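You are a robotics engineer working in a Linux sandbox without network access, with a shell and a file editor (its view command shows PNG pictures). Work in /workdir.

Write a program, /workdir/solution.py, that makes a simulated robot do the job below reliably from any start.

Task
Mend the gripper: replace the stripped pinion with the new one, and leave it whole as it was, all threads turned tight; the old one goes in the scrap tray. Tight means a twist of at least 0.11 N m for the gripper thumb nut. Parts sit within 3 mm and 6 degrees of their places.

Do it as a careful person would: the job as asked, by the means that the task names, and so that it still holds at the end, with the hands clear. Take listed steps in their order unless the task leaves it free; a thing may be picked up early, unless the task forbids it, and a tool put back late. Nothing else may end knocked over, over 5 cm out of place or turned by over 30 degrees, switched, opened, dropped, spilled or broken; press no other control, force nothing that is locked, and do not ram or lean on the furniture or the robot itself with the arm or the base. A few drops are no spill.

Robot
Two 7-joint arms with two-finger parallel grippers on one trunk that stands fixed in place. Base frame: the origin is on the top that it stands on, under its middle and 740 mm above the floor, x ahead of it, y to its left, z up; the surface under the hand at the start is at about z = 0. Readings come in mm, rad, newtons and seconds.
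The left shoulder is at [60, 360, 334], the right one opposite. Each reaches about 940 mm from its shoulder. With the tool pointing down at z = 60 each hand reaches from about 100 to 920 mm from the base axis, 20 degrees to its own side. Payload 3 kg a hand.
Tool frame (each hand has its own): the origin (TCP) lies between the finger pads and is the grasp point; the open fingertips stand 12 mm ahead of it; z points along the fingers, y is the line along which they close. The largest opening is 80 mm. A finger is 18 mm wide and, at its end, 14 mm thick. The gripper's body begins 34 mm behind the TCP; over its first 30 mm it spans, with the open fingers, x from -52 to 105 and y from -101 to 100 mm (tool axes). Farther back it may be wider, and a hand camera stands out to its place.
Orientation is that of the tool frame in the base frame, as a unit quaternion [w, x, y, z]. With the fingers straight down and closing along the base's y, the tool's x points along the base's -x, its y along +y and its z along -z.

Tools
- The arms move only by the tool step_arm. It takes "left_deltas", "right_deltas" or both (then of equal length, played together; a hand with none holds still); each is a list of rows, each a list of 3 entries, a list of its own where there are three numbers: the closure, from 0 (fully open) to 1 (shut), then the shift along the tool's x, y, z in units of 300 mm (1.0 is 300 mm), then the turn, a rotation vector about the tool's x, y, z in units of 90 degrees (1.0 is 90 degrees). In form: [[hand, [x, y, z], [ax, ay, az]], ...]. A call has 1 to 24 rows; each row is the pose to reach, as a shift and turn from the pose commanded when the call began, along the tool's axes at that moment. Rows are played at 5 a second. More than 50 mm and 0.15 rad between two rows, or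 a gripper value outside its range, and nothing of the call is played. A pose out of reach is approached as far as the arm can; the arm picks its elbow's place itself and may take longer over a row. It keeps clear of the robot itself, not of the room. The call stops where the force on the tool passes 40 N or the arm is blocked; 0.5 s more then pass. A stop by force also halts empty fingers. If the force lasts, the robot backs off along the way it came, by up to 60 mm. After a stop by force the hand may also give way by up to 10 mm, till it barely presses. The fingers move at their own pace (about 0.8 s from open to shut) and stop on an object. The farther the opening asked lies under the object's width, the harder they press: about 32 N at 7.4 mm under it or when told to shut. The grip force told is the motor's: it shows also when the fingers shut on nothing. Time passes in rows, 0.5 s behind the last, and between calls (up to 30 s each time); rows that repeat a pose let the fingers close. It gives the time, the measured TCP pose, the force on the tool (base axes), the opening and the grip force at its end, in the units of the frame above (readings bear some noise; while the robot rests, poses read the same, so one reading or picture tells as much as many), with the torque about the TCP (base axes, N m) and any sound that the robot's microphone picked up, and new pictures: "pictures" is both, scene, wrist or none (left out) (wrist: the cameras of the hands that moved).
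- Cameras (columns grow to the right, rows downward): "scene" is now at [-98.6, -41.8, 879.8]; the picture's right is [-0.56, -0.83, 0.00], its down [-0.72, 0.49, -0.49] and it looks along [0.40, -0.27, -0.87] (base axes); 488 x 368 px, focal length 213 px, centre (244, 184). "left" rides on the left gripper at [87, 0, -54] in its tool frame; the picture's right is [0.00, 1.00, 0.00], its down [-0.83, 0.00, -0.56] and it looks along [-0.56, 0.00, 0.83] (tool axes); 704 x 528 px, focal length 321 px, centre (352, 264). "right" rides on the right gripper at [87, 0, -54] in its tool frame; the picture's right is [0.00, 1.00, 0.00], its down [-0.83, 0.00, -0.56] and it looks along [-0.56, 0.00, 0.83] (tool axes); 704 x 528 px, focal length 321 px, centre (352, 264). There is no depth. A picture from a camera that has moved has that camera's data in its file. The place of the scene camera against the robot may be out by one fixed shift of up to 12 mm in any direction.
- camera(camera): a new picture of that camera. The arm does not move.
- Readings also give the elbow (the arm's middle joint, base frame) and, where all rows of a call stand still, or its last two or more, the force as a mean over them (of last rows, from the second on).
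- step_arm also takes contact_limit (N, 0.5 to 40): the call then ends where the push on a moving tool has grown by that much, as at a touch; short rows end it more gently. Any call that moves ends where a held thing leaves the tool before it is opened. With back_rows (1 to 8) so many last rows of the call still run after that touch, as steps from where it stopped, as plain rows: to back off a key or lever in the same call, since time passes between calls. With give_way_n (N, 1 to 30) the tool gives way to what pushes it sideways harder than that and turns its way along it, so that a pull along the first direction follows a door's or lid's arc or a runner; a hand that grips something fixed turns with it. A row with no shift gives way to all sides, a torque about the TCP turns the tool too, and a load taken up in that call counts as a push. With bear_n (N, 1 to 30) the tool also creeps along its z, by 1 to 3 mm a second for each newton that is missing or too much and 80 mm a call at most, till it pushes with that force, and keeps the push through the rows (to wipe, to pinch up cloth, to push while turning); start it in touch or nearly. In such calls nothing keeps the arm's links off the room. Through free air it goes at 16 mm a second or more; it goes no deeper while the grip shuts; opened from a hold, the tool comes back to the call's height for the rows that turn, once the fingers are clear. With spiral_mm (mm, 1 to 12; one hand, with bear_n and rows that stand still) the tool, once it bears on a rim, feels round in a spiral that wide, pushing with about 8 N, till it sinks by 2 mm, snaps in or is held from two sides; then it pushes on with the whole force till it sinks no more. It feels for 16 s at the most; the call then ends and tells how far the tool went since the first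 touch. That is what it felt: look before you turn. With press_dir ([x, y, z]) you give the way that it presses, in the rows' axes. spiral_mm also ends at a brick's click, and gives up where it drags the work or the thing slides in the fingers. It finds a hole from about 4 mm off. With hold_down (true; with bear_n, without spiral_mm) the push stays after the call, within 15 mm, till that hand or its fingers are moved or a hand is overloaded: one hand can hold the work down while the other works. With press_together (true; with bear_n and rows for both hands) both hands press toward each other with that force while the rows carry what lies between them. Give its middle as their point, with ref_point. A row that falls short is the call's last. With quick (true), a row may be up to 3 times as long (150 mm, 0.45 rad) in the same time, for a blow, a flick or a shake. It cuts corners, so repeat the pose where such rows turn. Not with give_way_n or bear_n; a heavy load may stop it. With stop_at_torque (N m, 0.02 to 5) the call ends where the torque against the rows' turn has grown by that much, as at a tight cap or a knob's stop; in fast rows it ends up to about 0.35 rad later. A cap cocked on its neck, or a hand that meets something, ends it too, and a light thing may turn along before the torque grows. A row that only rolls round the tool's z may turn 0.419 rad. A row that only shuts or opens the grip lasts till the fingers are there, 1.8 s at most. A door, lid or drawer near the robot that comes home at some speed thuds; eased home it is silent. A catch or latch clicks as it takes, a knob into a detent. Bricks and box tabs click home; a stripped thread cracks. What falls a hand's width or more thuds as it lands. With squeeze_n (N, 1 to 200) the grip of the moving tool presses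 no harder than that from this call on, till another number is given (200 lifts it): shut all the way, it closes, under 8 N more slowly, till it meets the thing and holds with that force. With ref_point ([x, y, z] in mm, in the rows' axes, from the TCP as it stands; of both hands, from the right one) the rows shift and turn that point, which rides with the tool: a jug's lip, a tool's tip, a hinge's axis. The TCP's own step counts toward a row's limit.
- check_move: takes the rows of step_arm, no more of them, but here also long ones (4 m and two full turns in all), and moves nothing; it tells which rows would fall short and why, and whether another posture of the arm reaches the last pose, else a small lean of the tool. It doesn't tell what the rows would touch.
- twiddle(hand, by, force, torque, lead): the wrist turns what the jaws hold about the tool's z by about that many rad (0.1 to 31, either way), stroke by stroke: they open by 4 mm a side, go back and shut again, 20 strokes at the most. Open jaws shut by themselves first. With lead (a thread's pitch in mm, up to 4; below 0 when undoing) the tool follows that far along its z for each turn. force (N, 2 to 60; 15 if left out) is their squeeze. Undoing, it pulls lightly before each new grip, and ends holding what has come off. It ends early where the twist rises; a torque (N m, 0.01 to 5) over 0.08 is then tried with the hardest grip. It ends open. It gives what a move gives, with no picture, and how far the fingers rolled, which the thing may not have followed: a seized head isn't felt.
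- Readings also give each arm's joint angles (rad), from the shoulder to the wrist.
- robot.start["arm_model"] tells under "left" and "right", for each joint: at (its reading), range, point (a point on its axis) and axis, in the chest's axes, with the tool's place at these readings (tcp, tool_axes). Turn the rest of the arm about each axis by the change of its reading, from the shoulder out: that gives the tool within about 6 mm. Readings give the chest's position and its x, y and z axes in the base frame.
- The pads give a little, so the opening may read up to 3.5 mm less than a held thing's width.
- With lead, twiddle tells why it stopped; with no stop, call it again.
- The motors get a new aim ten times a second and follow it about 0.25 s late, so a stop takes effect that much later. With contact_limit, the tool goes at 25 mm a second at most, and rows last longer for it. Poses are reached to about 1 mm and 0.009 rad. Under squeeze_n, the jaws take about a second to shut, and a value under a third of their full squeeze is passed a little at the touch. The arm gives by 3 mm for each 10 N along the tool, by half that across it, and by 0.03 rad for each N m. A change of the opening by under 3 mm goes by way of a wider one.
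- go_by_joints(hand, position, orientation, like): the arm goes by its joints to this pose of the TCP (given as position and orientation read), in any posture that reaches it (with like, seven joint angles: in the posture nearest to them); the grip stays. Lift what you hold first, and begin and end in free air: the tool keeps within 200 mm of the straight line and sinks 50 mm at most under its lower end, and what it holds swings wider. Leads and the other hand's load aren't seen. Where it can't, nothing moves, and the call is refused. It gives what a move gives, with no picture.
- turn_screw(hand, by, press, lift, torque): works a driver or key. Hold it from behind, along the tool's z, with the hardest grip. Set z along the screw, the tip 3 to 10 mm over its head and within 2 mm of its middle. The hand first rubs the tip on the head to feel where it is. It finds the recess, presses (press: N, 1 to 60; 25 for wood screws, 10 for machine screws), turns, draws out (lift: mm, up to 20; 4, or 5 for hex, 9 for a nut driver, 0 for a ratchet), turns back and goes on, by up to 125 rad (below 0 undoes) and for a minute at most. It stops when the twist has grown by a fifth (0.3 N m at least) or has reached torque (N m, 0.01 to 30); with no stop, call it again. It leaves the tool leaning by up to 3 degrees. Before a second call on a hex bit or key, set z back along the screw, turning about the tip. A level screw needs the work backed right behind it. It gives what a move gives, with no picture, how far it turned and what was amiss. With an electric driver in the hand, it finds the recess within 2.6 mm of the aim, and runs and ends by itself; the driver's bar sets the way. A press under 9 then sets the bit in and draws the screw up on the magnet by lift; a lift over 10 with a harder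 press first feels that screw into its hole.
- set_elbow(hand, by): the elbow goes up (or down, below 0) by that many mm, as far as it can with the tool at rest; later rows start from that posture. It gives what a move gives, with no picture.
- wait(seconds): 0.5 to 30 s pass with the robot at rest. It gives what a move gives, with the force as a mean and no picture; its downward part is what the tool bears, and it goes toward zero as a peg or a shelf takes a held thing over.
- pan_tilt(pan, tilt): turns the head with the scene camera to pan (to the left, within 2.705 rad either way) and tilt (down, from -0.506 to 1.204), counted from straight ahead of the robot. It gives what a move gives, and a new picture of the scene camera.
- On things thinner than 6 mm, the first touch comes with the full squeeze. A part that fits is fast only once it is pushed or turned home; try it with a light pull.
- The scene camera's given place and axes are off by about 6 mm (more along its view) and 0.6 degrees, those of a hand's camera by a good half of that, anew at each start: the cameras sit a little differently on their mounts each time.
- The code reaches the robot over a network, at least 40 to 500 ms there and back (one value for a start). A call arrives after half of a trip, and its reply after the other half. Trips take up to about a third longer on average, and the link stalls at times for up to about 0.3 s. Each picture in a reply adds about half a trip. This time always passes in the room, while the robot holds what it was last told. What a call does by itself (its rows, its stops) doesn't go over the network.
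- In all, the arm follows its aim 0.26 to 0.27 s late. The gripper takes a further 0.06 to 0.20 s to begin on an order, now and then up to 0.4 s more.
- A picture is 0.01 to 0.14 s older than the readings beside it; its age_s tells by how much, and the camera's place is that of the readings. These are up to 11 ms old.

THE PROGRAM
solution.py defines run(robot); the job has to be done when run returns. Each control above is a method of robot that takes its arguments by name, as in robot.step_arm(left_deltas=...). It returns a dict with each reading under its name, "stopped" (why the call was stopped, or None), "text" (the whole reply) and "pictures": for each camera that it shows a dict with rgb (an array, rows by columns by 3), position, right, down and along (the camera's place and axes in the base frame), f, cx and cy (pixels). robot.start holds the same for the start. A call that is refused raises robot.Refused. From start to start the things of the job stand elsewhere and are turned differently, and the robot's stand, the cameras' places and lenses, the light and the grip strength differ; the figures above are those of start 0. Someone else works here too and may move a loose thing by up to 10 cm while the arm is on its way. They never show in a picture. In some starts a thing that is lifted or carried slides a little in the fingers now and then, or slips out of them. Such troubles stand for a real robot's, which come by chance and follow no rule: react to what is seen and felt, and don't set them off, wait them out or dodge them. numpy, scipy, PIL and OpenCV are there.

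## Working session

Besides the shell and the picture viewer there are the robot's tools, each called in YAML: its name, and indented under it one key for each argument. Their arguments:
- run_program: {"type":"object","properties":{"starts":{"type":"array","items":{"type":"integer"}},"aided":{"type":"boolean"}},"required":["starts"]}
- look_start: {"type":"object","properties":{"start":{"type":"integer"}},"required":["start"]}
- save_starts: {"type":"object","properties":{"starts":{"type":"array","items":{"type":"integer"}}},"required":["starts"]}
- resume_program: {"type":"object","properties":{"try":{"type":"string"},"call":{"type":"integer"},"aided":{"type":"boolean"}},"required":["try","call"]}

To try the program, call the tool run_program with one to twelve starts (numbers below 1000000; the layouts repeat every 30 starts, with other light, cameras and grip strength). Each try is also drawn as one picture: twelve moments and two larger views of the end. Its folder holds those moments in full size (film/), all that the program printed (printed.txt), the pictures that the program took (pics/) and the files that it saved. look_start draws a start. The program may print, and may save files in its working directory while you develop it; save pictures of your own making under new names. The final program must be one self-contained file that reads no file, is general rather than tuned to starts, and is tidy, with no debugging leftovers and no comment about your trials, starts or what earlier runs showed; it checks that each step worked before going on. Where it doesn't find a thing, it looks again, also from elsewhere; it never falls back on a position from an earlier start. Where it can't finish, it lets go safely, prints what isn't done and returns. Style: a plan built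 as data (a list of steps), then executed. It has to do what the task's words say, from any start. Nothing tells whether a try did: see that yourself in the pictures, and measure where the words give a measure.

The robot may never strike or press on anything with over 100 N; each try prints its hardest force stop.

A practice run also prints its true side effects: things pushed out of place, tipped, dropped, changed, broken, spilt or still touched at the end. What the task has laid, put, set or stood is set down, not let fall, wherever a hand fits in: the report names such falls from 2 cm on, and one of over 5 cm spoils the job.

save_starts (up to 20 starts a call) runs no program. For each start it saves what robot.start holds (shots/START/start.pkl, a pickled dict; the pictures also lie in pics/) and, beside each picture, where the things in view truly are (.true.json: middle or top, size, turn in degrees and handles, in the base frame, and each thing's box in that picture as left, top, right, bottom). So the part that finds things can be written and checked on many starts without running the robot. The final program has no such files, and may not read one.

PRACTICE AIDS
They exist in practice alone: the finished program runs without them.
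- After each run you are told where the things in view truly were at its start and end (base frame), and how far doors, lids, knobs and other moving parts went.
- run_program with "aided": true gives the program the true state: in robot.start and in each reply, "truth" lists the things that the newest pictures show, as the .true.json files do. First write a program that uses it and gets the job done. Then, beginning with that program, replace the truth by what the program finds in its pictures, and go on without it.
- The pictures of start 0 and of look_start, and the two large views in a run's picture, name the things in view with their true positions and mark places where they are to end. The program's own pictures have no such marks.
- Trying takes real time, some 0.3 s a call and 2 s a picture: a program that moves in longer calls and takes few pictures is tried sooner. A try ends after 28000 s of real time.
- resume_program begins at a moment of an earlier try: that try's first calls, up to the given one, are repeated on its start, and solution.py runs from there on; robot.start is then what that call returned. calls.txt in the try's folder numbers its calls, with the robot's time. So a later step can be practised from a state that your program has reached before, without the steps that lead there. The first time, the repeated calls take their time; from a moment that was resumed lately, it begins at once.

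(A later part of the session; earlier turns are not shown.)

View /tmp/sc0.png

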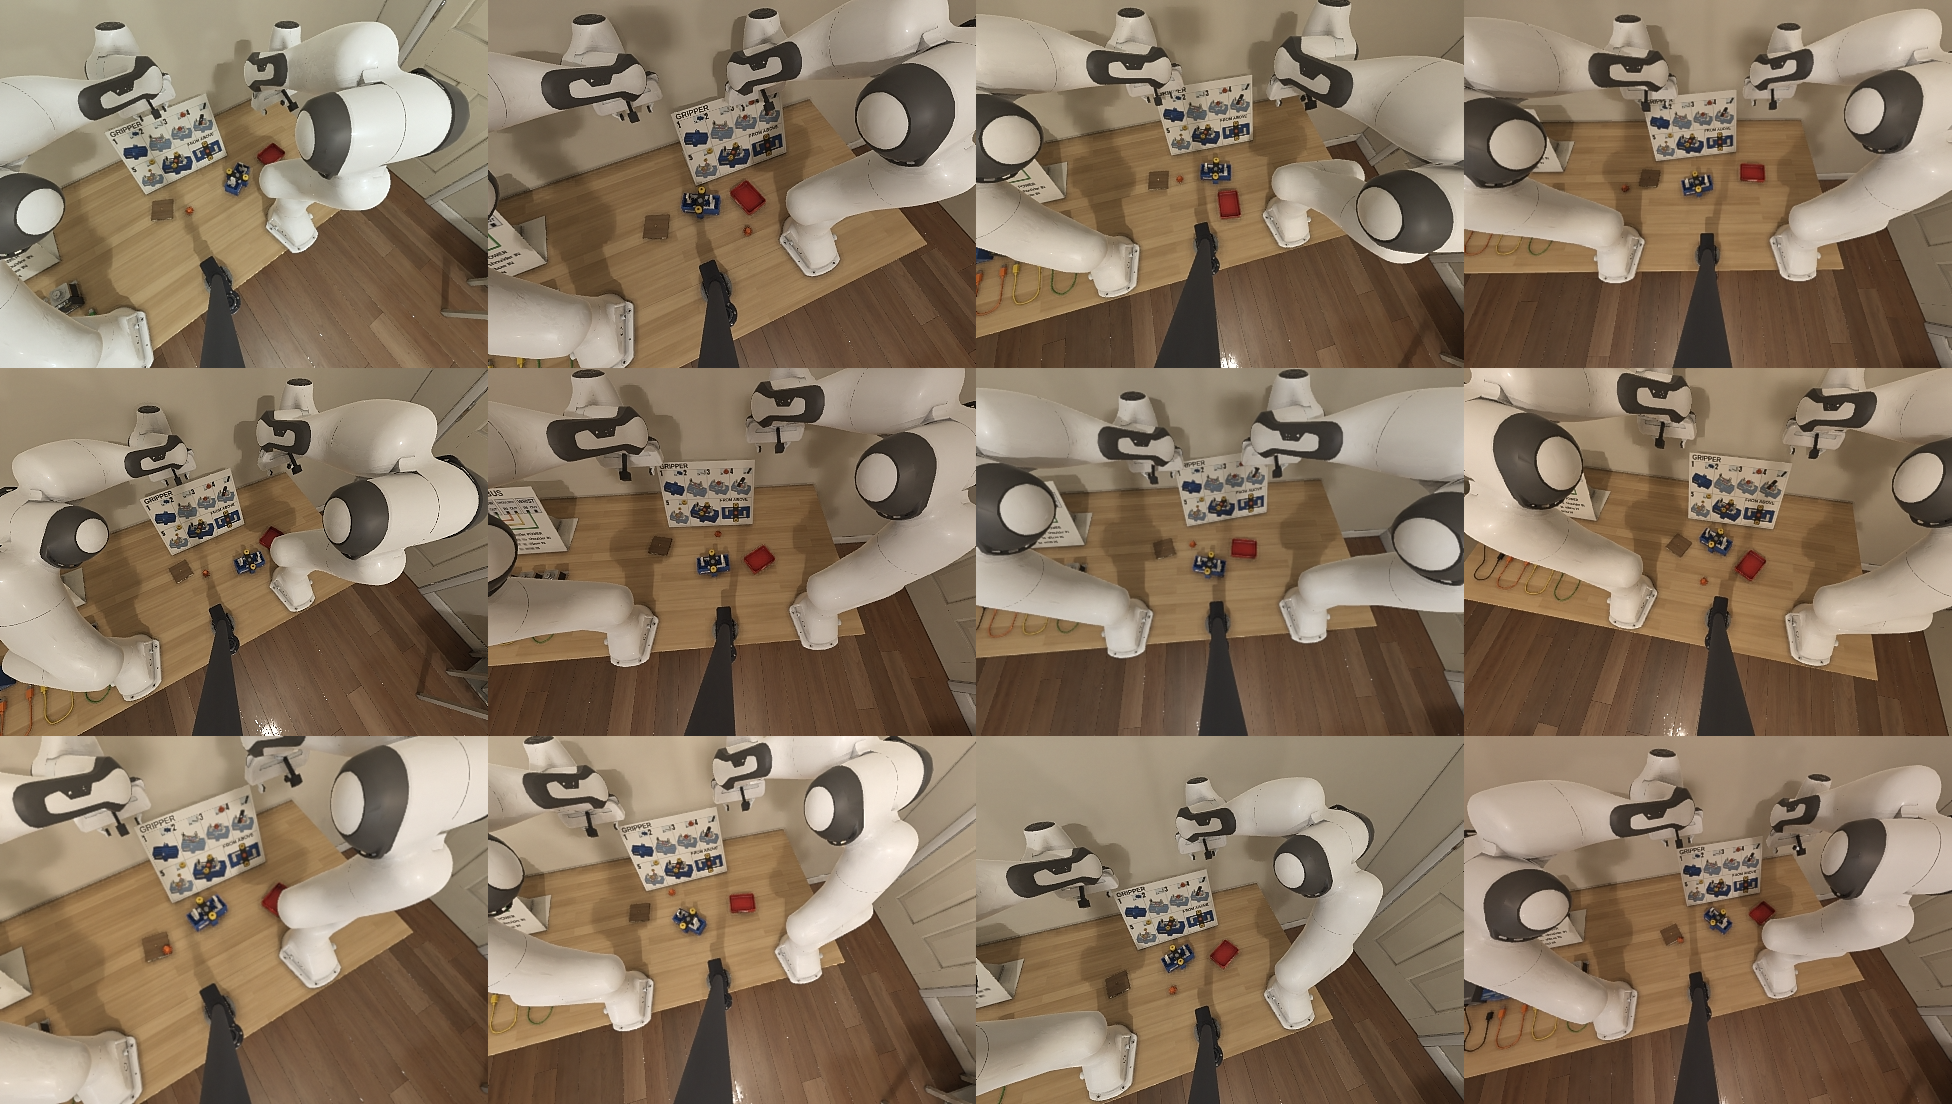

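View /tmp/leaf.png

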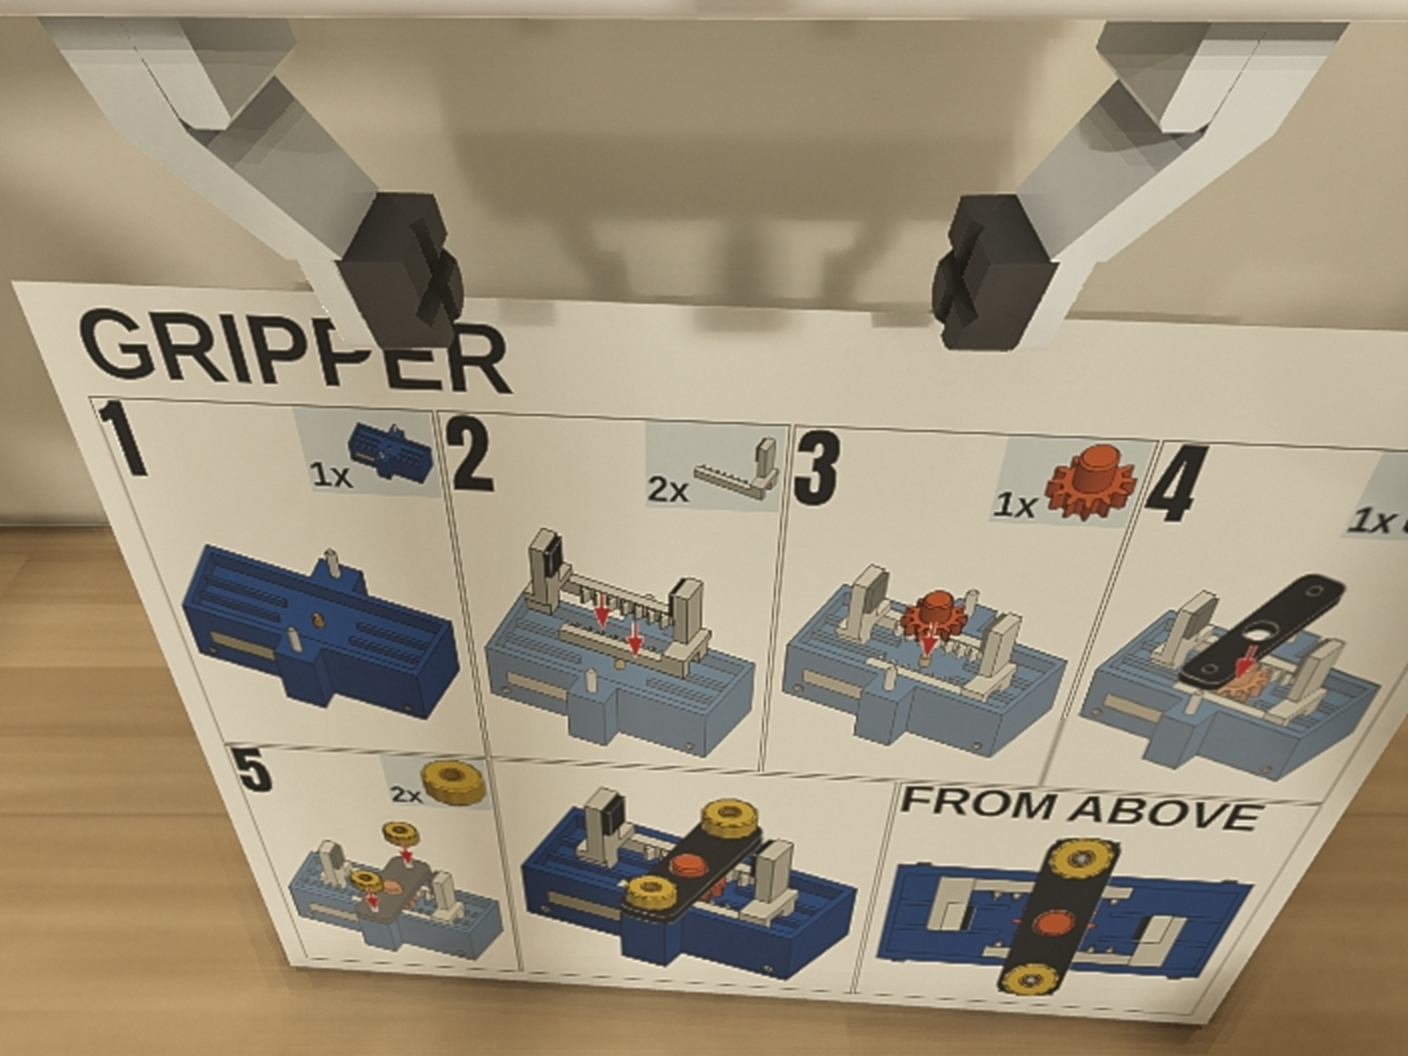

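```bash
cd /workdir; mkdir -p dev; cat > dev/base.py <<'E'
import numpy as np, pickle
from scipy.spatial.transform import Rotation as Rot
def q2R(q): return Rot.from_quat([q[1],q[2],q[3],q[0]]).as_matrix()
DOWN=np.diag([-1.,1,-1])
def Rz(a): return Rot.from_euler('z',a).as_matrix()
def down(yaw,pitch=0.): return Rz(yaw)@DOWN@Rot.from_euler('y',pitch).as_matrix()
class Arm:
    def __init__(s,robot,side):
        s.r=robot; s.side=side; s.last=robot.start
        s.p=np.array(robot.start[side+'_position'],float); s.R=q2R(robot.start[side+'_orientation'])
        s.c=0.
    def get(s,k): return np.array(s.last[s.side+'_'+k])
    def sync(s): s.p=s.get('position').astype(float); s.R=q2R(s.get('orientation'))
    def move(s,p=None,R=None,c=None,step=40,astep=.14,hold=0,**kw):
        p=s.p if p is None else np.array(p,float); R=s.R if R is None else R; c=s.c if c is None else c
        while True:
            d=s.R.T@(p-s.p); w=Rot.from_matrix(s.R.T@R).as_rotvec()
            n=max(1,int(np.ceil(max(np.linalg.norm(d)/step,np.linalg.norm(w)/astep))))
            m=min(n,24-hold)
            rows=[[float(c),list(d*(i+1)/n/300),list(w*(i+1)/n/(np.pi/2))] for i in range(m)]
            k=dict(kw)
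            if m<n: k.pop('pictures',None)
            else: rows+=[rows[-1]]*hold
            s.last=s.r.step_arm(**{s.side+'_deltas':rows},**k)
            s.c=c
            if s.last['stopped']:
                print('stopped',s.last['stopped']); s.sync(); return s.last
            s.p=s.p+s.R@d*m/n; s.R=s.R@Rot.from_rotvec(w*m/n).as_matrix()
            if m==n: return s.last
def truth(rep,name): return [t for t in rep['truth'] if t['name']==name]
E
cat dev/base.py > solution.py; cat >> solution.py <<'E'
def run(robot):
    print(robot.start['truth'])
    T=robot.start
    h=truth(T,'gripper housing')[0]; c=np.array(h['centre']); yaw=np.radians(h['yaw']+90)
    A=Arm(robot,'right'); L=Arm(robot,'left')
    L.move([450,300,330])
    A.move([A.p[0]-40,A.p[1],330])
    def look(A,target,yaw,dist,pitch):
        R=down(yaw,pitch)
        cam=np.array(target)-R@np.array([-.5618,0,.8273])*dist
        r=A.move(cam-R@np.array([87,0,-54.]),R,pictures='wrist')
        print(r['text'])
    look(A,[c[0],c[1],50],yaw,230,0.59)
    look(A,[c[0],c[1],50],yaw,170,0.59)
    look(A,[c[0],c[1],50],yaw,150,0.3)
    look(A,[c[0],c[1],50],yaw,150,0.)
    look(A,[c[0],c[1],50],yaw,200,0.)
    look(A,[c[0],c[1],50],yaw+1.57,200,0.)
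    look(A,[c[0],c[1],50],yaw+1.57,160,0.)
    A.move([350,-400,300],down(0))
    p=truth(T,'pinion')[0]['centre']
    look(L,p,0,220,0.59)
    look(L,p,0,150,0.59)
    look(L,p,0,130,0.)
E
```

```text
(no output)
```

run_program:
  starts: [22]
  aided: true

```text
start 22: the program ran to its end; ended at 31 s after 13 calls; force stops 0; side effects: none; picture: runs/004_start22/film.png
truly, at the start (base frame, mm): gripper housing middle [368.0, -104.0, 33.0], turned -66.0 degrees; gripper jaw middle [367.0, -120.0, 65.0], turned -66.0 degrees; gripper jaw middle [370.0, -89.0, 65.0], turned 114.0 degrees; pinion middle [334.0, 92.0, 17.0], turned 146.0 degrees; bearing bridge middle [368.0, -104.0, 51.0], turned -66.0 degrees; gripper thumb nut middle [332.0, -120.0, 63.0], turned -66.0 degrees; gripper thumb nut middle [405.0, -88.0, 63.0], turned -66.0 degrees; stripped pinion middle [368.0, -104.0, 48.0], turned -66.0 degrees; grip scrap tray top [346.0, -342.0, 4.0], turned -65.0 degrees; gripper leaflet middle [600.0, -69.0, 133.0], turned -95.0 degrees; scrap tray middle [346.0, -342.0, 12.0], turned -65.0 degrees; pinion board middle [341.0, 148.0, 7.0], turned -80.0 degrees
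truly, at the end (base frame, mm): gripper housing middle [368.0, -104.0, 33.0], turned -66.0 degrees; gripper jaw middle [367.0, -120.0, 65.0], turned -66.0 degrees; gripper jaw middle [370.0, -89.0, 65.0], turned 114.0 degrees; pinion middle [334.0, 92.0, 17.0], turned 146.0 degrees; bearing bridge middle [368.0, -104.0, 51.0], turned -66.0 degrees; gripper thumb nut middle [332.0, -120.0, 63.0], turned -66.0 degrees; gripper thumb nut middle [405.0, -88.0, 63.0], turned -66.0 degrees; stripped pinion middle [368.0, -104.0, 48.0], turned -66.0 degrees; grip scrap tray top [346.0, -342.0, 4.0], turned -65.0 degrees; pinion board middle [341.0, 148.0, 7.0], turned -80.0 degrees; gripper leaflet middle [600.0, -69.0, 133.0], turned -95.0 degrees; scrap tray middle [346.0, -342.0, 12.0], turned -65.0 degrees
0], [0.0, 0.0, 1.0]]
head pan, tilt: [-0.417, 1.066]
time_s: 26.8
left_position: [374.1, 93.9, 143.6]
left_orientation: [-0.292, 0.0, 0.956, 0.002]
left_wrist_force: [-0.8, -0.8, 1.1]
left_ft_torque: [0.01, 0.01, -0.01]
left_grip_width: 80.0
left_grip_force: 0.0
left_joint angles: [0.593, 0.197, -0.016, 2.33, 0.34, 1.154, 0.353]
left_elbow: [178.6, 280.5, 629.9]
right_position: [349.0, -401.3, 298.8]
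right_orientation: [0.0, -0.001, 1.0, 0.0]
right_wrist_force: [1.0, 0.4, 0.5]
right_ft_torque: [0.01, -0.03, -0.02]
right_grip_width: 80.0
right_grip_force: 0.1
right_joint angles: [-0.227, -0.822, 0.086, 2.869, 0.07, 1.094, -0.201]
right_elbow: [-107.9, -311.5, 609.8]
left joints allow a turn about the tool's z of: [4.014, -1.745]
chest position: [-0.1, 0.0, 333.9]
chest axes: [[1.0, -0.0001, 0.0], [0.0001, 1.0, 0.0], [0.0, 0.0, 1.0]]
head pan, tilt: [-0.417, 1.066]
time_s: 28.4
left_position: [375.6, 93.7, 74.3]
left_orientation: [-0.291, 0.0, 0.957, 0.0]
left_wrist_force: [1.2, 0.2, 0.4]
left_ft_torque: [0.0, 0.02, -0.02]
left_grip_width: 80.0
left_grip_force: 0.0
left_joint angles: [0.586, 0.363, 0.002, 2.318, 0.374, 1.004, 0.298]
left_elbow: [217.7, 253.9, 598.5]
right_position: [349.1, -401.0, 298.9]
right_orientation: [0.0, -0.001, 1.0, -0.001]
right_wrist_force: [-0.2, -1.3, -0.4]
right_ft_torque: [0.04, 0.0, 0.02]
right_grip_width: 80.0
right_grip_force: 0.2
right_joint angles: [-0.225, -0.822, 0.086, 2.869, 0.07, 1.094, -0.201]
right_elbow: [-107.9, -311.5, 609.8]
left joints allow a turn about the tool's z of: [4.887, -1.92]
chest position: [-0.1, 0.0, 333.9]
chest axes: [[1.0, 0.0, 0.0], [0.0, 1.0, 0.0], [0.0, 0.0, 1.0]]
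head pan, tilt: [-0.417, 1.066]
time_s: 30.5
left_position: [348.2, 92.5, 70.2]
left_orientation: [0.001, 0.002, 1.0, 0.0]
left_wrist_force: [-1.2, 0.6, -0.6]
left_ft_torque: [0.03, -0.02, 0.0]
left_grip_width: 80.0
left_grip_force: 0.1
left_joint angles: [0.84, 0.173, -0.079, 2.735, 0.052, 0.234, 0.709]
left_elbow: [155.0, 265.3, 630.6]
right_position: [349.1, -401.0, 298.8]
right_orientation: [0.0, -0.001, 1.0, 0.0]
right_wrist_force: [0.3, -0.8, 0.0]
right_ft_torque: [0.02, 0.01, 0.01]
right_grip_width: 80.0
right_grip_force: 0.0
right_joint angles: [-0.225, -0.822, 0.086, 2.869, 0.07, 1.094, -0.201]
right_elbow: [-108.5, -313.1, 607.2]
left joints allow a turn about the tool's z of: [5.236, -2.094]
chest position: [-0.1, 0.0, 333.9]
chest axes: [[1.0, 0.0, 0.0], [0.0, 1.0, 0.0], [0.0, 0.0, 1.0]]
head pan, tilt: [-0.417, 1.066]
```

```bash
cd /workdir; ls runs/004_start22 runs/004_start22/*/; cat runs/004_start22/calls.txt | cut -c1-300; head -c 3000 runs/004_start22/printed.txt; cat runs/004_start22/pics/*right.json
```

```text
runs/004_start22:
calls.txt
film
film.png
pics
printed.txt
solution.py

runs/004_start22/film/:
00_0s.png
01_7s.png
02_7s.png
03_13s.png
04_13s.png
05_18s.png
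06_18s.png
07_24s.png
08_24s.png
09_31s.png
10_31s.png
11_31s.png

runs/004_start22/pics/:
000_left.json
000_left.png
000_right.json
000_right.png
000_scene.json
000_scene.png
003_right.json
003_right.png
005_right.json
005_right.png
006_right.json
006_right.png
007_right.json
007_right.png
009_right.json
009_right.png
010_right.json
010_right.png
012_right.json
012_right.png
015_left.json
015_left.png
016_left.json
016_left.png
017_left.json
017_left.png
1 2.6 s step_arm
2 3.9 s step_arm
3 7.3 s step_arm
4 8.9 s step_arm
5 11.4 s step_arm
6 13.3 s step_arm
7 14.8 s step_arm
8 18.4 s step_arm
9 19.9 s step_arm
10 24.1 s step_arm
11 26.8 s step_arm
12 28.4 s step_arm
13 30.5 s step_arm
[{'name': 'gripper housing', 'centre': [368.0, -104.0, 33.0], 'size': [140.0, 100.0, 67.0], 'yaw': -66.0, 'tilt': 0, 'foot_top_z': [0.0, 67.0]}, {'name': 'gripper jaw', 'centre': [367.0, -120.0, 65.0], 'size': [77.0, 34.0, 58.0], 'yaw': -66.0, 'tilt': 0, 'foot_top_z': [36.0, 94.0]}, {'name': 'gripper jaw', 'centre': [370.0, -89.0, 65.0], 'size': [77.0, 34.0, 58.0], 'yaw': 114.0, 'tilt': 0, 'foot_top_z': [36.0, 94.0]}, {'name': 'pinion', 'centre': [334.0, 92.0, 17.0], 'size': [35.0, 35.0, 24.0], 'yaw': 146.0, 'tilt': 22, 'foot_top_z': [-3.0, 38.0]}, {'name': 'bearing bridge', 'centre': [368.0, -104.0, 51.0], 'size': [28.0, 102.0, 8.0], 'yaw': -66.0, 'tilt': 0, 'foot_top_z': [47.0, 55.0]}, {'name': 'gripper thumb nut', 'centre': [332.0, -120.0, 63.0], 'size': [24.0, 24.0, 16.0], 'yaw': -66.0, 'tilt': 0, 'foot_top_z': [55.0, 71.0]}, {'name': 'gripper thumb nut', 'centre': [405.0, -88.0, 63.0], 'size': [24.0, 24.0, 16.0], 'yaw': -66.0, 'tilt': 0, 'foot_top_z': [55.0, 71.0]}, {'name': 'stripped pinion', 'centre': [368.0, -104.0, 48.0], 'size': [35.0, 35.0, 24.0], 'yaw': -66.0, 'tilt': 0, 'foot_top_z':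 [36.0, 61.0]}, {'name': 'grip scrap tray', 'top': [346.0, -342.0, 4.0], 'size': [114.0, 84.0], 'yaw': -65.0}, {'name': 'gripper leaflet', 'centre': [600.0, -69.0, 133.0], 'size': [420.0, 193.0, 265.0], 'yaw': -95.0, 'tilt': 0, 'foot_top_z': [0.0, 265.0]}, {'name': 'scrap tray', 'centre': [346.0, -342.0, 12.0], 'size': [120.0, 90.0, 24.0], 'yaw': -65.0, 'tilt': 0, 'foot_top_z': [0.0, 24.0]}, {'name': 'pinion board', 'centre': [341.0, 148.0, 7.0], 'size': [90.0, 90.0, 14.0], 'yaw': -80.0, 'tilt': 0, 'foot_top_z': [0.0, 14.0]}]
time_s: 7.3
left_position: [450.6, 301.3, 330.0]
left_orientation: [0.0, 0.0, 1.0, 0.0]
left_wrist_force: [0.1, 0.6, 0.0]
left_ft_torque: [-0.02, 0.01, -0.01]
left_grip_width: 80.0
left_grip_force: 0.2
left_joint angles: [0.375, -0.475, -0.211, 2.546, -0.11, 1.065, 0.241]
left_elbow: [-2.1, 401.7, 650.9]
right_position: [405.5, -89.1, 187.6]
right_orientation: [-0.284, -0.199, 0.936, -0.059]
right_wrist_force: [0.7, 0.6, 0.3]
right_ft_torque: [0.01, 0.03, 0.01]
right_grip_width: 80.0
right_grip_force: 0.1
right_joint angles: [0.241, 0.236, 0.387, 2.147, 0.038, 1.349, 0.208]
right_elbow: [199.5, -292.8, 621.3]
right joints allow a turn about the tool's z of: [1.92, -4.712]
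chest position: [-0.1, 0.0, 333.9]
chest axes: [[1.0, 0.0, 0.0], [0.0, 1.0, 0.0], [0.0, 0.0, 1.0]]
head pan, tilt: [-0.417, 1.066]
time_s: 8.9
left_position: [450.6, 301.3, 330.1]
left_orientation: [0.0, 0.0, 1.0, 0.0]
left_wrist_force: [-0.2, 0.4, 0.5]
left_ft_torque: [0.0, -0.01, 0.01]
left_grip_width: 80.0
left_grip_force: 0.0
left_joint angles: [0.375, -0.476, -0.211, 2.546, -0.11, 1.063, 0.241]
left_elbow: [-2.1, 401.7, 650.9]
right_position: [405.0, -88.3, 126.7]
right_orientation: [-0.285, -0.2, 0.936, -0.06]
right_wrist_force: [-1.0, 0.2, 0.6]
right_ft_torque: [0.0, 0.0, -0.01]
right_grip_width: 80.0
right_grip_force: 0.0
right_joint angles: [0.258, 0.36, 0.{"position": [330.7, -371.2, 350.1], "right": [-0.0004, 1.0, -0.0023], "down": [0.827, 0.0016, 0.5622], "along": [0.5622, -0.0016, -0.827], "f": 321.3, "cx": 352.0, "cy": 264.0, "age_s": 0.112}{"position": [366.1, -106.6, 280.1], "right": [-0.4058, 0.9139, 0.0006], "down": [0.9139, 0.4058, 0.0105], "along": [0.0093, 0.0048, -1.0], "f": 321.3, "cx": 352.0, "cy": 264.0, "age_s": 0.136}{"position": [365.5, -105.7, 219.2], "right": [-0.4065, 0.9136, 0.0007], "down": [0.9136, 0.4065, 0.0072], "along": [0.0063, 0.0036, -1.0], "f": 321.3, "cx": 352.0, "cy": 264.0, "age_s": 0.111}{"position": [327.9, -121.8, 192.4], "right": [-0.4063, 0.9138, 0.0004], "down": [0.8747, 0.3888, 0.2894], "along": [0.2643, 0.1179, -0.9572], "f": 321.3, "cx": 352.0, "cy": 264.0, "age_s": 0.121}{"position": [291.3, -137.7, 173.5], "right": [-0.4044, 0.9146, 0.0007], "down": [0.7574, 0.3345, 0.5607], "along": [0.5126, 0.2272, -0.828], "f": 321.3, "cx": 352.0, "cy": 264.0, "age_s": 0.133}{"position": [266.2, -149.2, 214.0], "right": [-0.4056, 0.914, 0.0017], "down": [0.7555, 0.3343, 0.5634], "along": [0.5145, 0.2298, -0.8262], "f": 321.3, "cx":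 352.0, "cy": 264.0, "age_s": 0.122}{"position": [412.9, -205.3, 214.6], "right": [-0.9128, -0.4083, -0.0006], "down": [-0.3383, 0.7555, 0.5611], "along": [-0.2286, 0.5124, -0.8278], "f": 321.3, "cx": 352.0, "cy": 264.0, "age_s": 0.116}{"position": [403.8, -184.7, 181.8], "right": [-0.9146, -0.4044, -0.0003], "down": [-0.3354, 0.758, 0.5595], "along": [-0.226, 0.5119, -0.8288], "f": 321.3, "cx": 352.0, "cy": 264.0, "age_s": 0.131}
```

View /workdir/runs/004_start22/film.png

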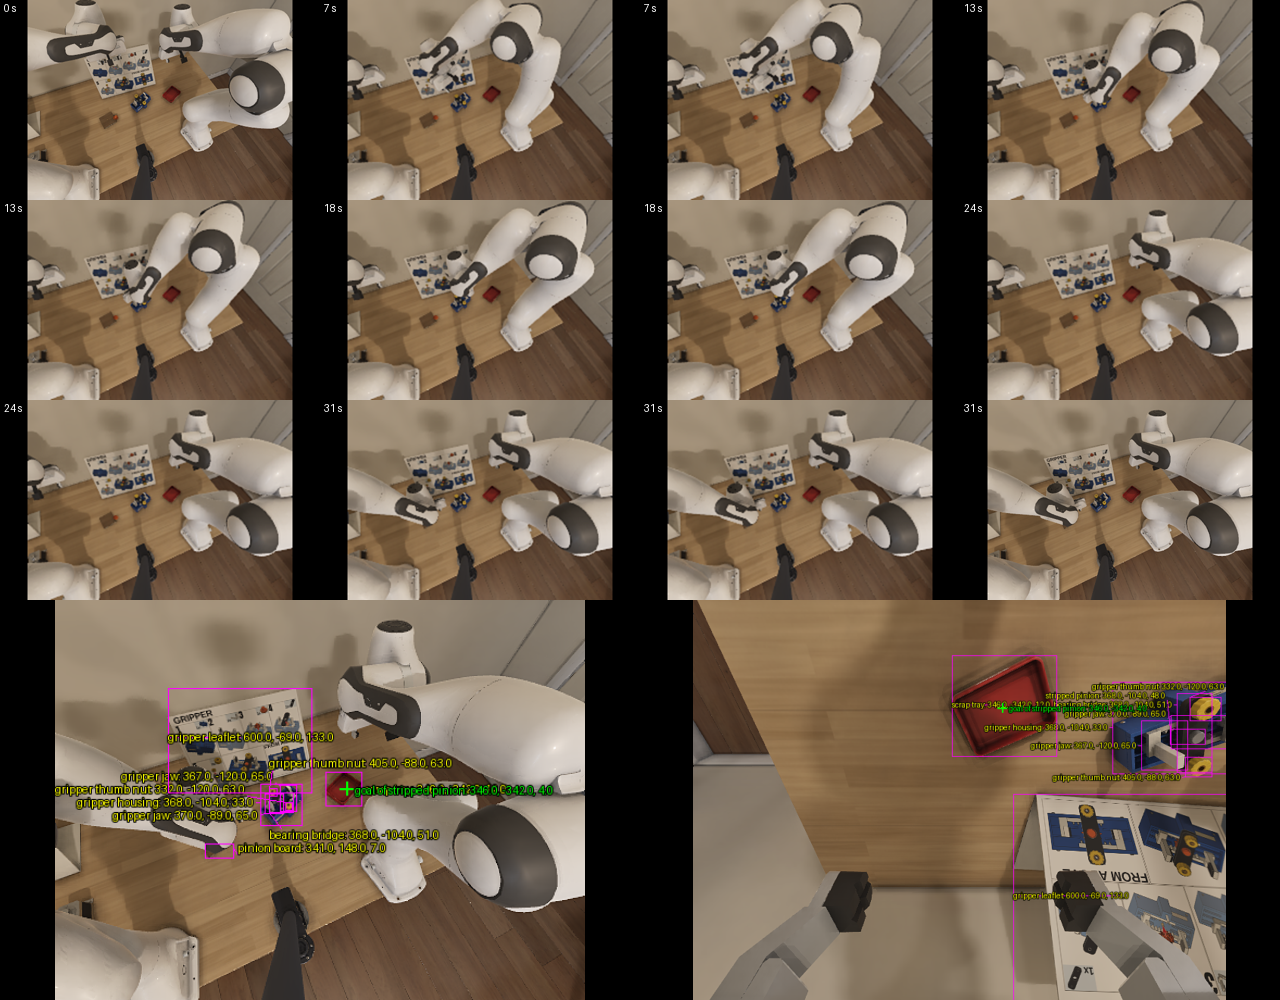

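```bash
cd /workdir; cat > dev/mont.py <<'E'
import sys
from PIL import Image
# usage: mont.py out cols scale crop(x0,y0,x1,y1|-) files...
out,cols,sc,crop=sys.argv[1],int(sys.argv[2]),float(sys.argv[3]),sys.argv[4]
ims=[Image.open(f).convert('RGB') for f in sys.argv[5:]]
if crop!='-': ims=[i.crop(tuple(map(int,crop.split(',')))) for i in ims]
ims=[i.resize((int(i.width*sc),int(i.height*sc)),Image.BICUBIC) for i in ims]
w=max(i.width for i in ims);h=max(i.height for i in ims)
W=Image.new('RGB',(w*cols,h*((len(ims)+cols-1)//cols)))
for k,i in enumerate(ims): W.paste(i,((k%cols)*w,(k//cols)*h))
W.save(out)
E
P=runs/004_start22/pics; python3 dev/mont.py /tmp/a.png 2 2 160,110,544,410 $P/005_right.png $P/006_right.png $P/007_right.png $P/012_right.png;  python3 dev/mont.py /tmp/b.png 2 2 240,130,624,410 $P/015_left.png $P/016_left.png $P/017_left.png
```

```text
(no output)
```

View /tmp/a.png

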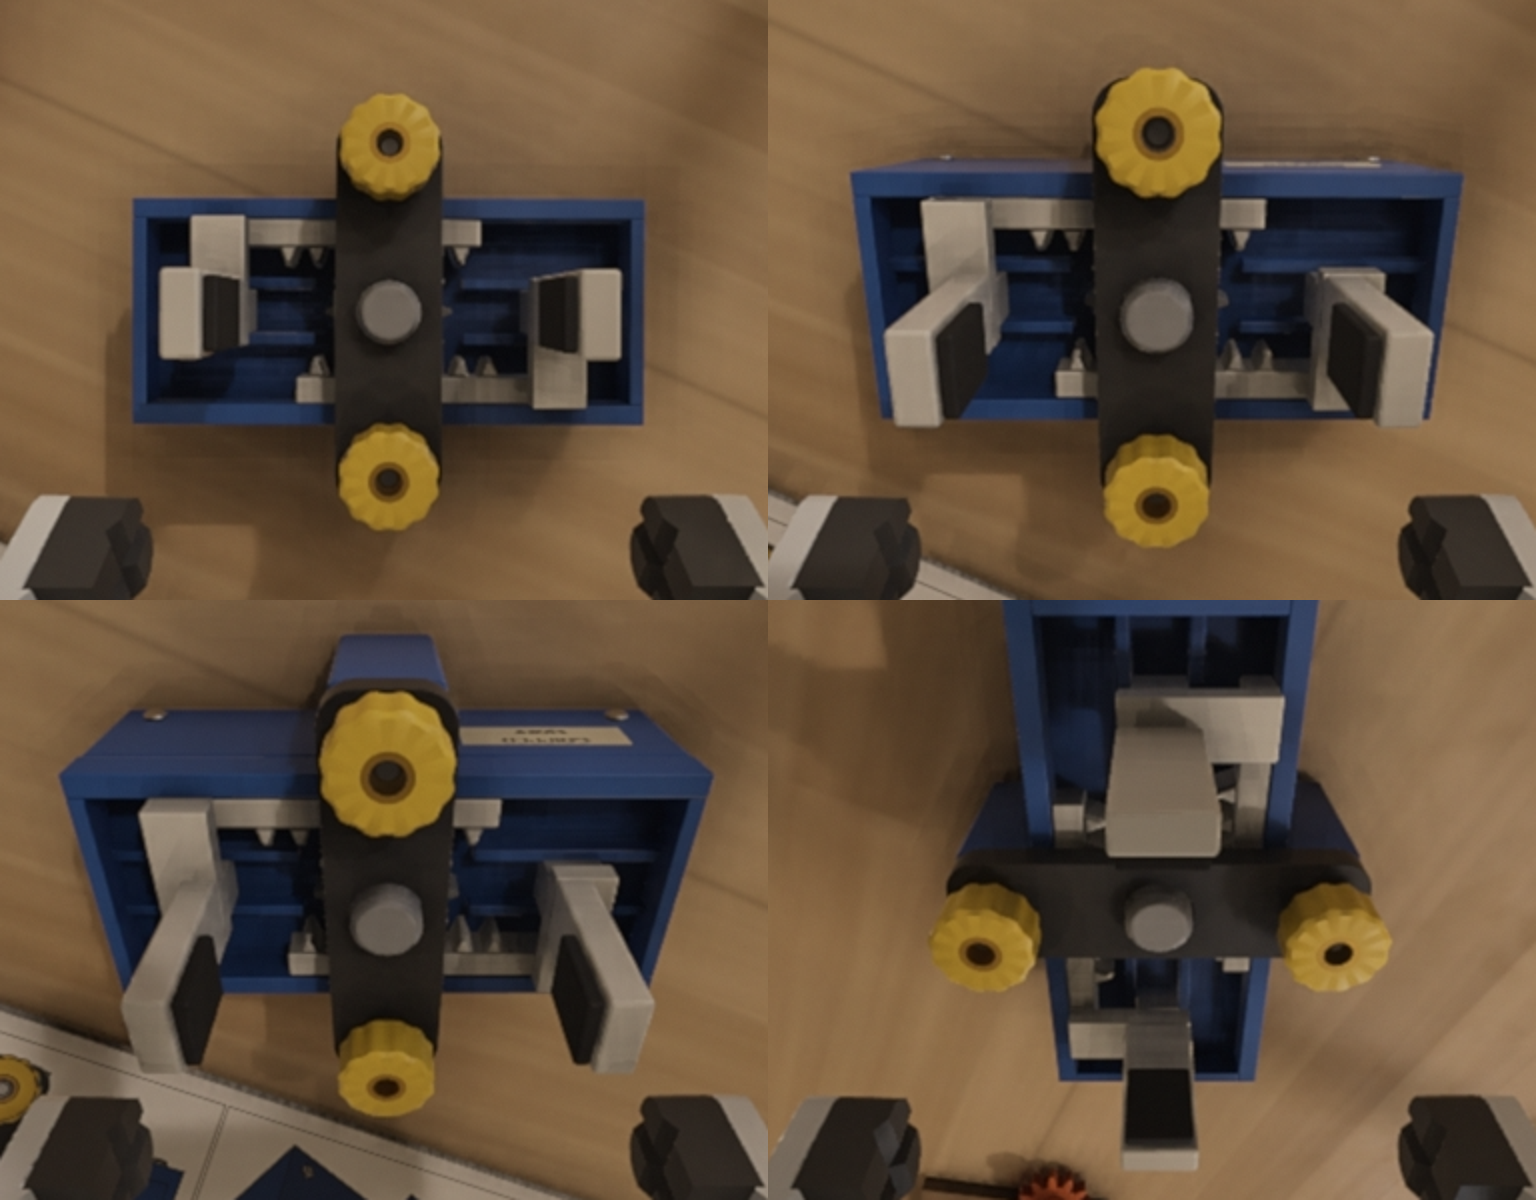

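View /tmp/b.png

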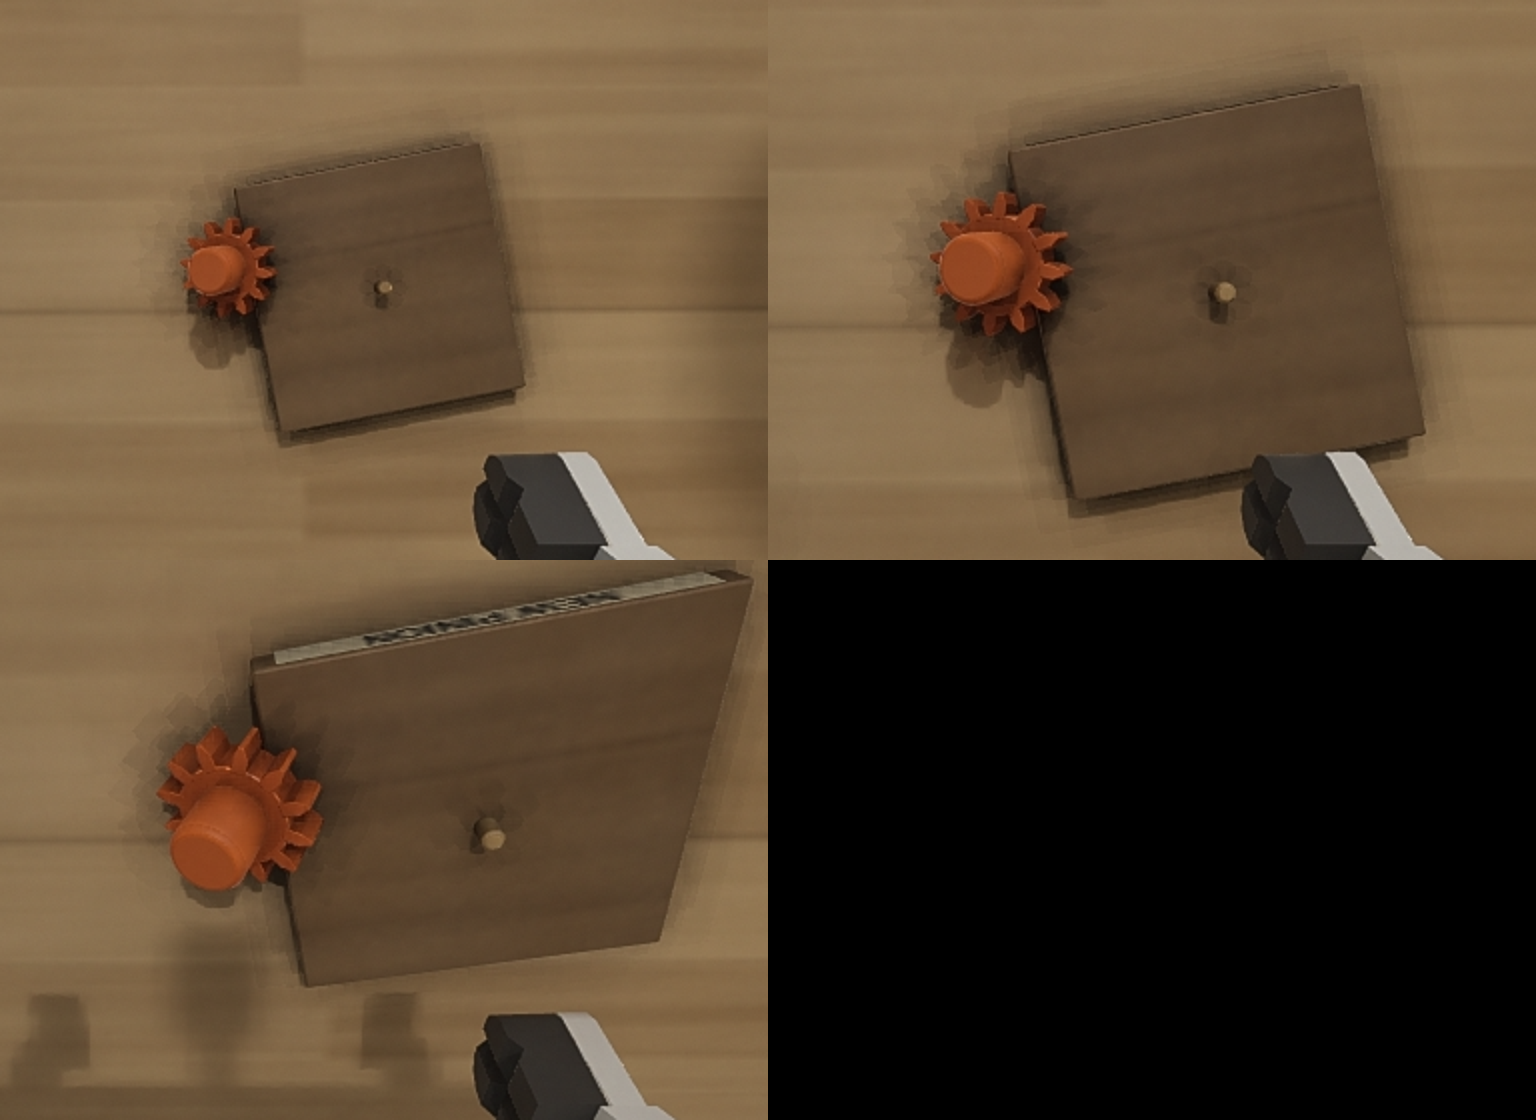

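```bash
cd /workdir; cat >> dev/base.py <<'E'
def brief(r,side):
    keep=[l for l in r['text'].split('\n') if not l.startswith(('chest','head','left_' if side=='right' else 'right_')) and 'elbow' not in l]
    print(' | '.join(keep))
def look(A,target,yaw,dist,pitch):
    R=down(yaw,pitch)
    cam=np.array(target)-R@np.array([-.5618,0,.8273])*dist
    return A.move(cam-R@np.array([87,0,-54.]),R,pictures='wrist')
def tr(r,*names):
    for t in r['truth']:
        if any(n in t['name'] for n in names): print('   T',t['name'],t.get('centre'),t['yaw'],t.get('tilt'),t.get('foot_top_z'))
E
cat dev/base.py > solution.py; cat >> solution.py <<'E'
def run(robot):
    T=robot.start
    h=truth(T,'gripper housing')[0]; c=np.array(h['centre']); yaw=np.radians(h['yaw']+90)
    A=Arm(robot,'right'); L=Arm(robot,'left')
    L.move([450,300,330])
    A.move([A.p[0]-40,A.p[1],330])
    u=np.array([np.cos(yaw),np.sin(yaw),0])
    n=np.array([368.4,-104.2,0])-40*u
    A.move([n[0],n[1],150],down(yaw),c=.5)
    r=A.move([n[0],n[1],69],hold=2,pictures='wrist'); brief(r,'right')
    for k in range(8):
        r=robot.twiddle(hand='right',by=-6.28,lead=-1.0,force=15,torque=.3); brief(r,'right'); print(list(r.keys()))
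        r=robot.camera(camera='right'); tr(r,'nut','housing')
        if r['right_grip_width']<25: break
E
```

```text
(no output)
```

run_program:
  starts: [22]
  aided: true

```text
start 22: the program crashed; ended at 37 s after 6 calls; force stops 0; side effects: none; picture: runs/005_start22/film.png
truly, at the start (base frame, mm): gripper housing middle [368.0, -104.0, 33.0], turned -66.0 degrees; gripper jaw middle [367.0, -120.0, 65.0], turned -66.0 degrees; gripper jaw middle [370.0, -89.0, 65.0], turned 114.0 degrees; pinion middle [334.0, 92.0, 17.0], turned 146.0 degrees; bearing bridge middle [368.0, -104.0, 51.0], turned -66.0 degrees; gripper thumb nut middle [332.0, -120.0, 63.0], turned -66.0 degrees; gripper thumb nut middle [405.0, -88.0, 63.0], turned -66.0 degrees; stripped pinion middle [368.0, -104.0, 48.0], turned -66.0 degrees; grip scrap tray top [346.0, -342.0, 4.0], turned -65.0 degrees; gripper leaflet middle [600.0, -69.0, 133.0], turned -95.0 degrees; scrap tray middle [346.0, -342.0, 12.0], turned -65.0 degrees; pinion board middle [341.0, 148.0, 7.0], turned -80.0 degrees
truly, at the end (base frame, mm): gripper housing middle [369.0, -105.0, 33.0], turned -65.0 degrees; gripper jaw middle [368.0, -122.0, 65.0], turned -65.0 degrees; gripper jaw middle [370.0, -88.0, 65.0], turned 114.0 degrees; pinion middle [334.0, 92.0, 17.0], turned 146.0 degrees; bearing bridge middle [369.0, -105.0, 51.0], turned -65.0 degrees; gripper thumb nut middle [333.0, -122.0, 64.0], turned -68.0 degrees; gripper thumb nut middle [406.0, -89.0, 63.0], turned -65.0 degrees; stripped pinion middle [369.0, -105.0, 48.0], turned -59.0 degrees; grip scrap tray top [346.0, -342.0, 4.0], turned -65.0 degrees; scrap tray middle [346.0, -342.0, 12.0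], turned -65.0 degrees; gripper leaflet middle [600.0, -69.0, 133.0], turned -95.0 degrees; pinion board middle [341.0, 148.0, 7.0], turned -80.0 degrees
time_s: 8.5 | right_position: [331.8, -120.5, 69.0] | right_orientation: [0.0, -0.208, 0.978, -0.001] | right_wrist_force: [0.0, -0.2, -0.6] | right_mean force: [-0.23, 0.03, -0.32] | right_ft_torque: [0.01, 0.04, -0.04] | right_grip_width: 39.8 | right_grip_force: 0.1 | right_joint angles: [0.269, 0.136, 0.386, 2.822, -0.271, 0.199, 0.497] | right joints allow a turn about the tool's z of: [1.745, -4.712]
time_s: 36.0 | right_position: [330.6, -122.5, 71.3] | right_orientation: [0.0, 0.978, 0.209, 0.003] | right_wrist_force: [0.2, 0.3, -0.4] | right_mean force: [-0.13, 0.06, -0.19] | right_ft_torque: [0.02, -0.01, 0.01] | right_grip_width: 37.8 | right_grip_force: 0.0 | right_joint angles: [-0.389, 0.232, 0.93, 2.791, -0.747, 0.276, -2.307] | fingers rolled: -6.283 | strokes: 3
['stopped', 'text', 'time_s', 'left_position', 'left_orientation', 'left_wrist_force', 'left_mean force', 'left_ft_torque', 'left_grip_width', 'left_grip_force', 'left_joint angles', 'left_elbow', 'right_position', 'right_orientation', 'right_wrist_force', 'right_mean force', 'right_ft_torque', 'right_grip_width', 'right_grip_force', 'right_joint angles', 'right_elbow', 'chest position', 'chest axes', 'head pan, tilt', 'fingers rolled', 'strokes', 'truth', 'pictures']
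   T gripper housing [369.0, -105.0, 33.0] -65.0 0 [0.0, 67.0]
   T gripper thumb nut [333.0, -122.0, 64.0] -68.0 0 [56.0, 72.0]
   T gripper thumb nut [406.0, -89.0, 63.0] -65.0 0 [55.0, 71.0]
Traceback (most recent call last):
  File "solution.py", line 54, in run
    if r['right_grip_width']<25: break
       ~^^^^^^^^^^^^^^^^^^^^
KeyError: 'right_grip_width'
```

```bash
cd /workdir; P=runs/005_start22/pics; ls $P; python3 dev/mont.py /tmp/a.png 2 1.3 - $P/00[1-9]_right.png
```

```text
000_left.json
000_left.png
000_right.json
000_right.png
000_scene.json
000_scene.png
005_right.json
005_right.png
008_right.json
008_right.png
```

View /tmp/a.png

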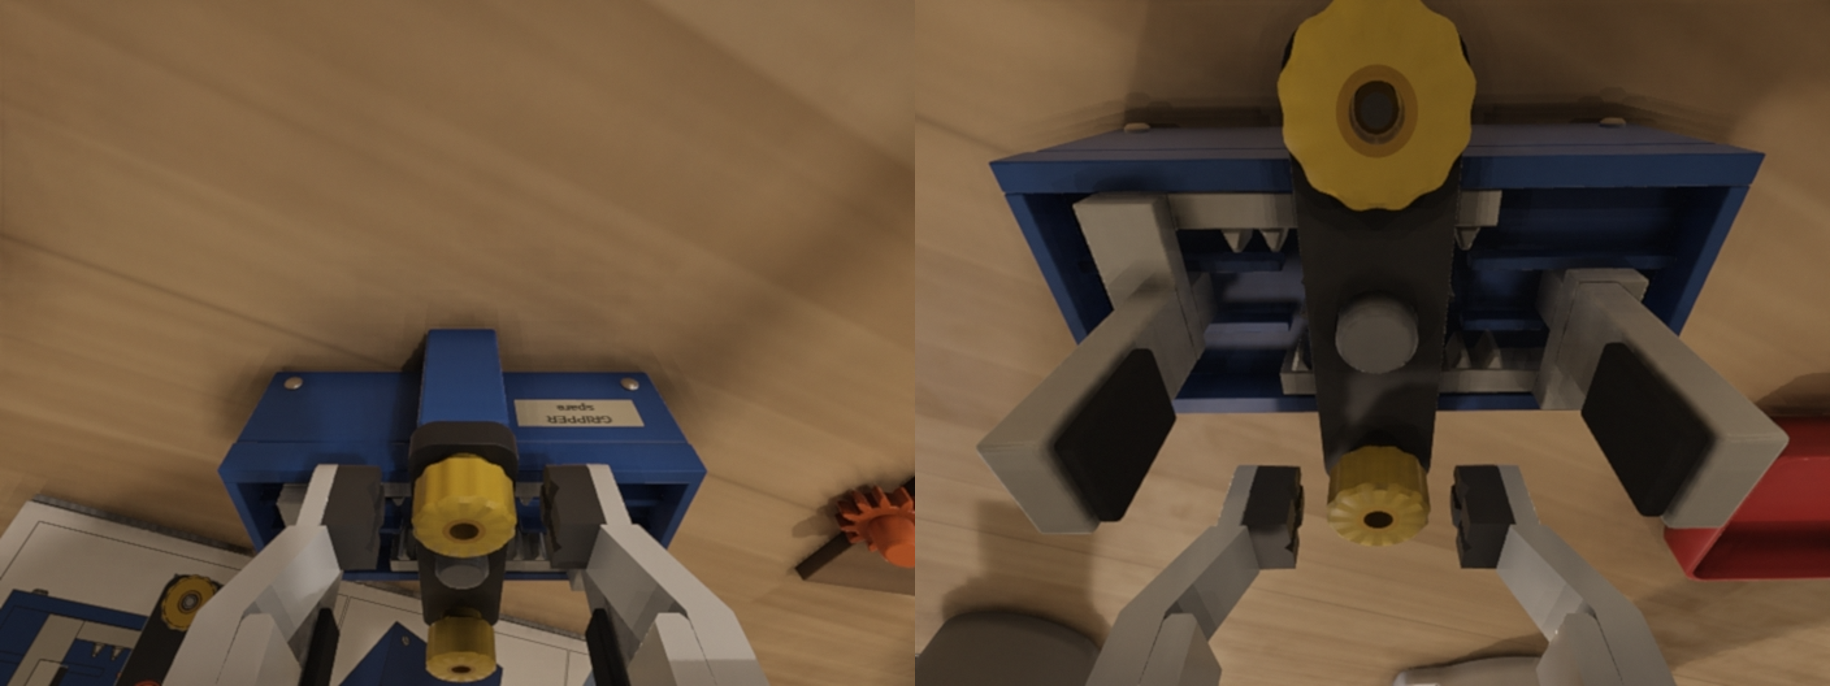

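```bash
cd /workdir; cat dev/base.py > solution.py; cat >> solution.py <<'E'
def run(robot):
    T=robot.start
    h=truth(T,'gripper housing')[0]; c=np.array(h['centre']); yaw=np.radians(h['yaw']+90)
    A=Arm(robot,'right'); L=Arm(robot,'left')
    L.move([450,300,330])
    A.move([A.p[0]-40,A.p[1],330])
    u=np.array([np.cos(yaw),np.sin(yaw),0])
    n=np.array([368.4,-104.2,0])-40*u
    A.move([n[0],n[1],150],down(yaw),c=.5)
    r=A.move([n[0],n[1],72],hold=2); brief(r,'right')
    for k in range(8):
        r=robot.twiddle(hand='right',by=-12.56,lead=-1.0,force=15,torque=.3); brief(r,'right')
        A.last=r; A.sync()
        tr(robot.camera(camera='right'),'nut','housing','stripped')
        if r['right_grip_width']<26: break
    A.c=1
    r=A.move(A.p+[0,0,40],hold=2,pictures='wrist'); brief(r,'right'); tr(r,'nut','housing','stripped')
E
```

```text
(no output)
```

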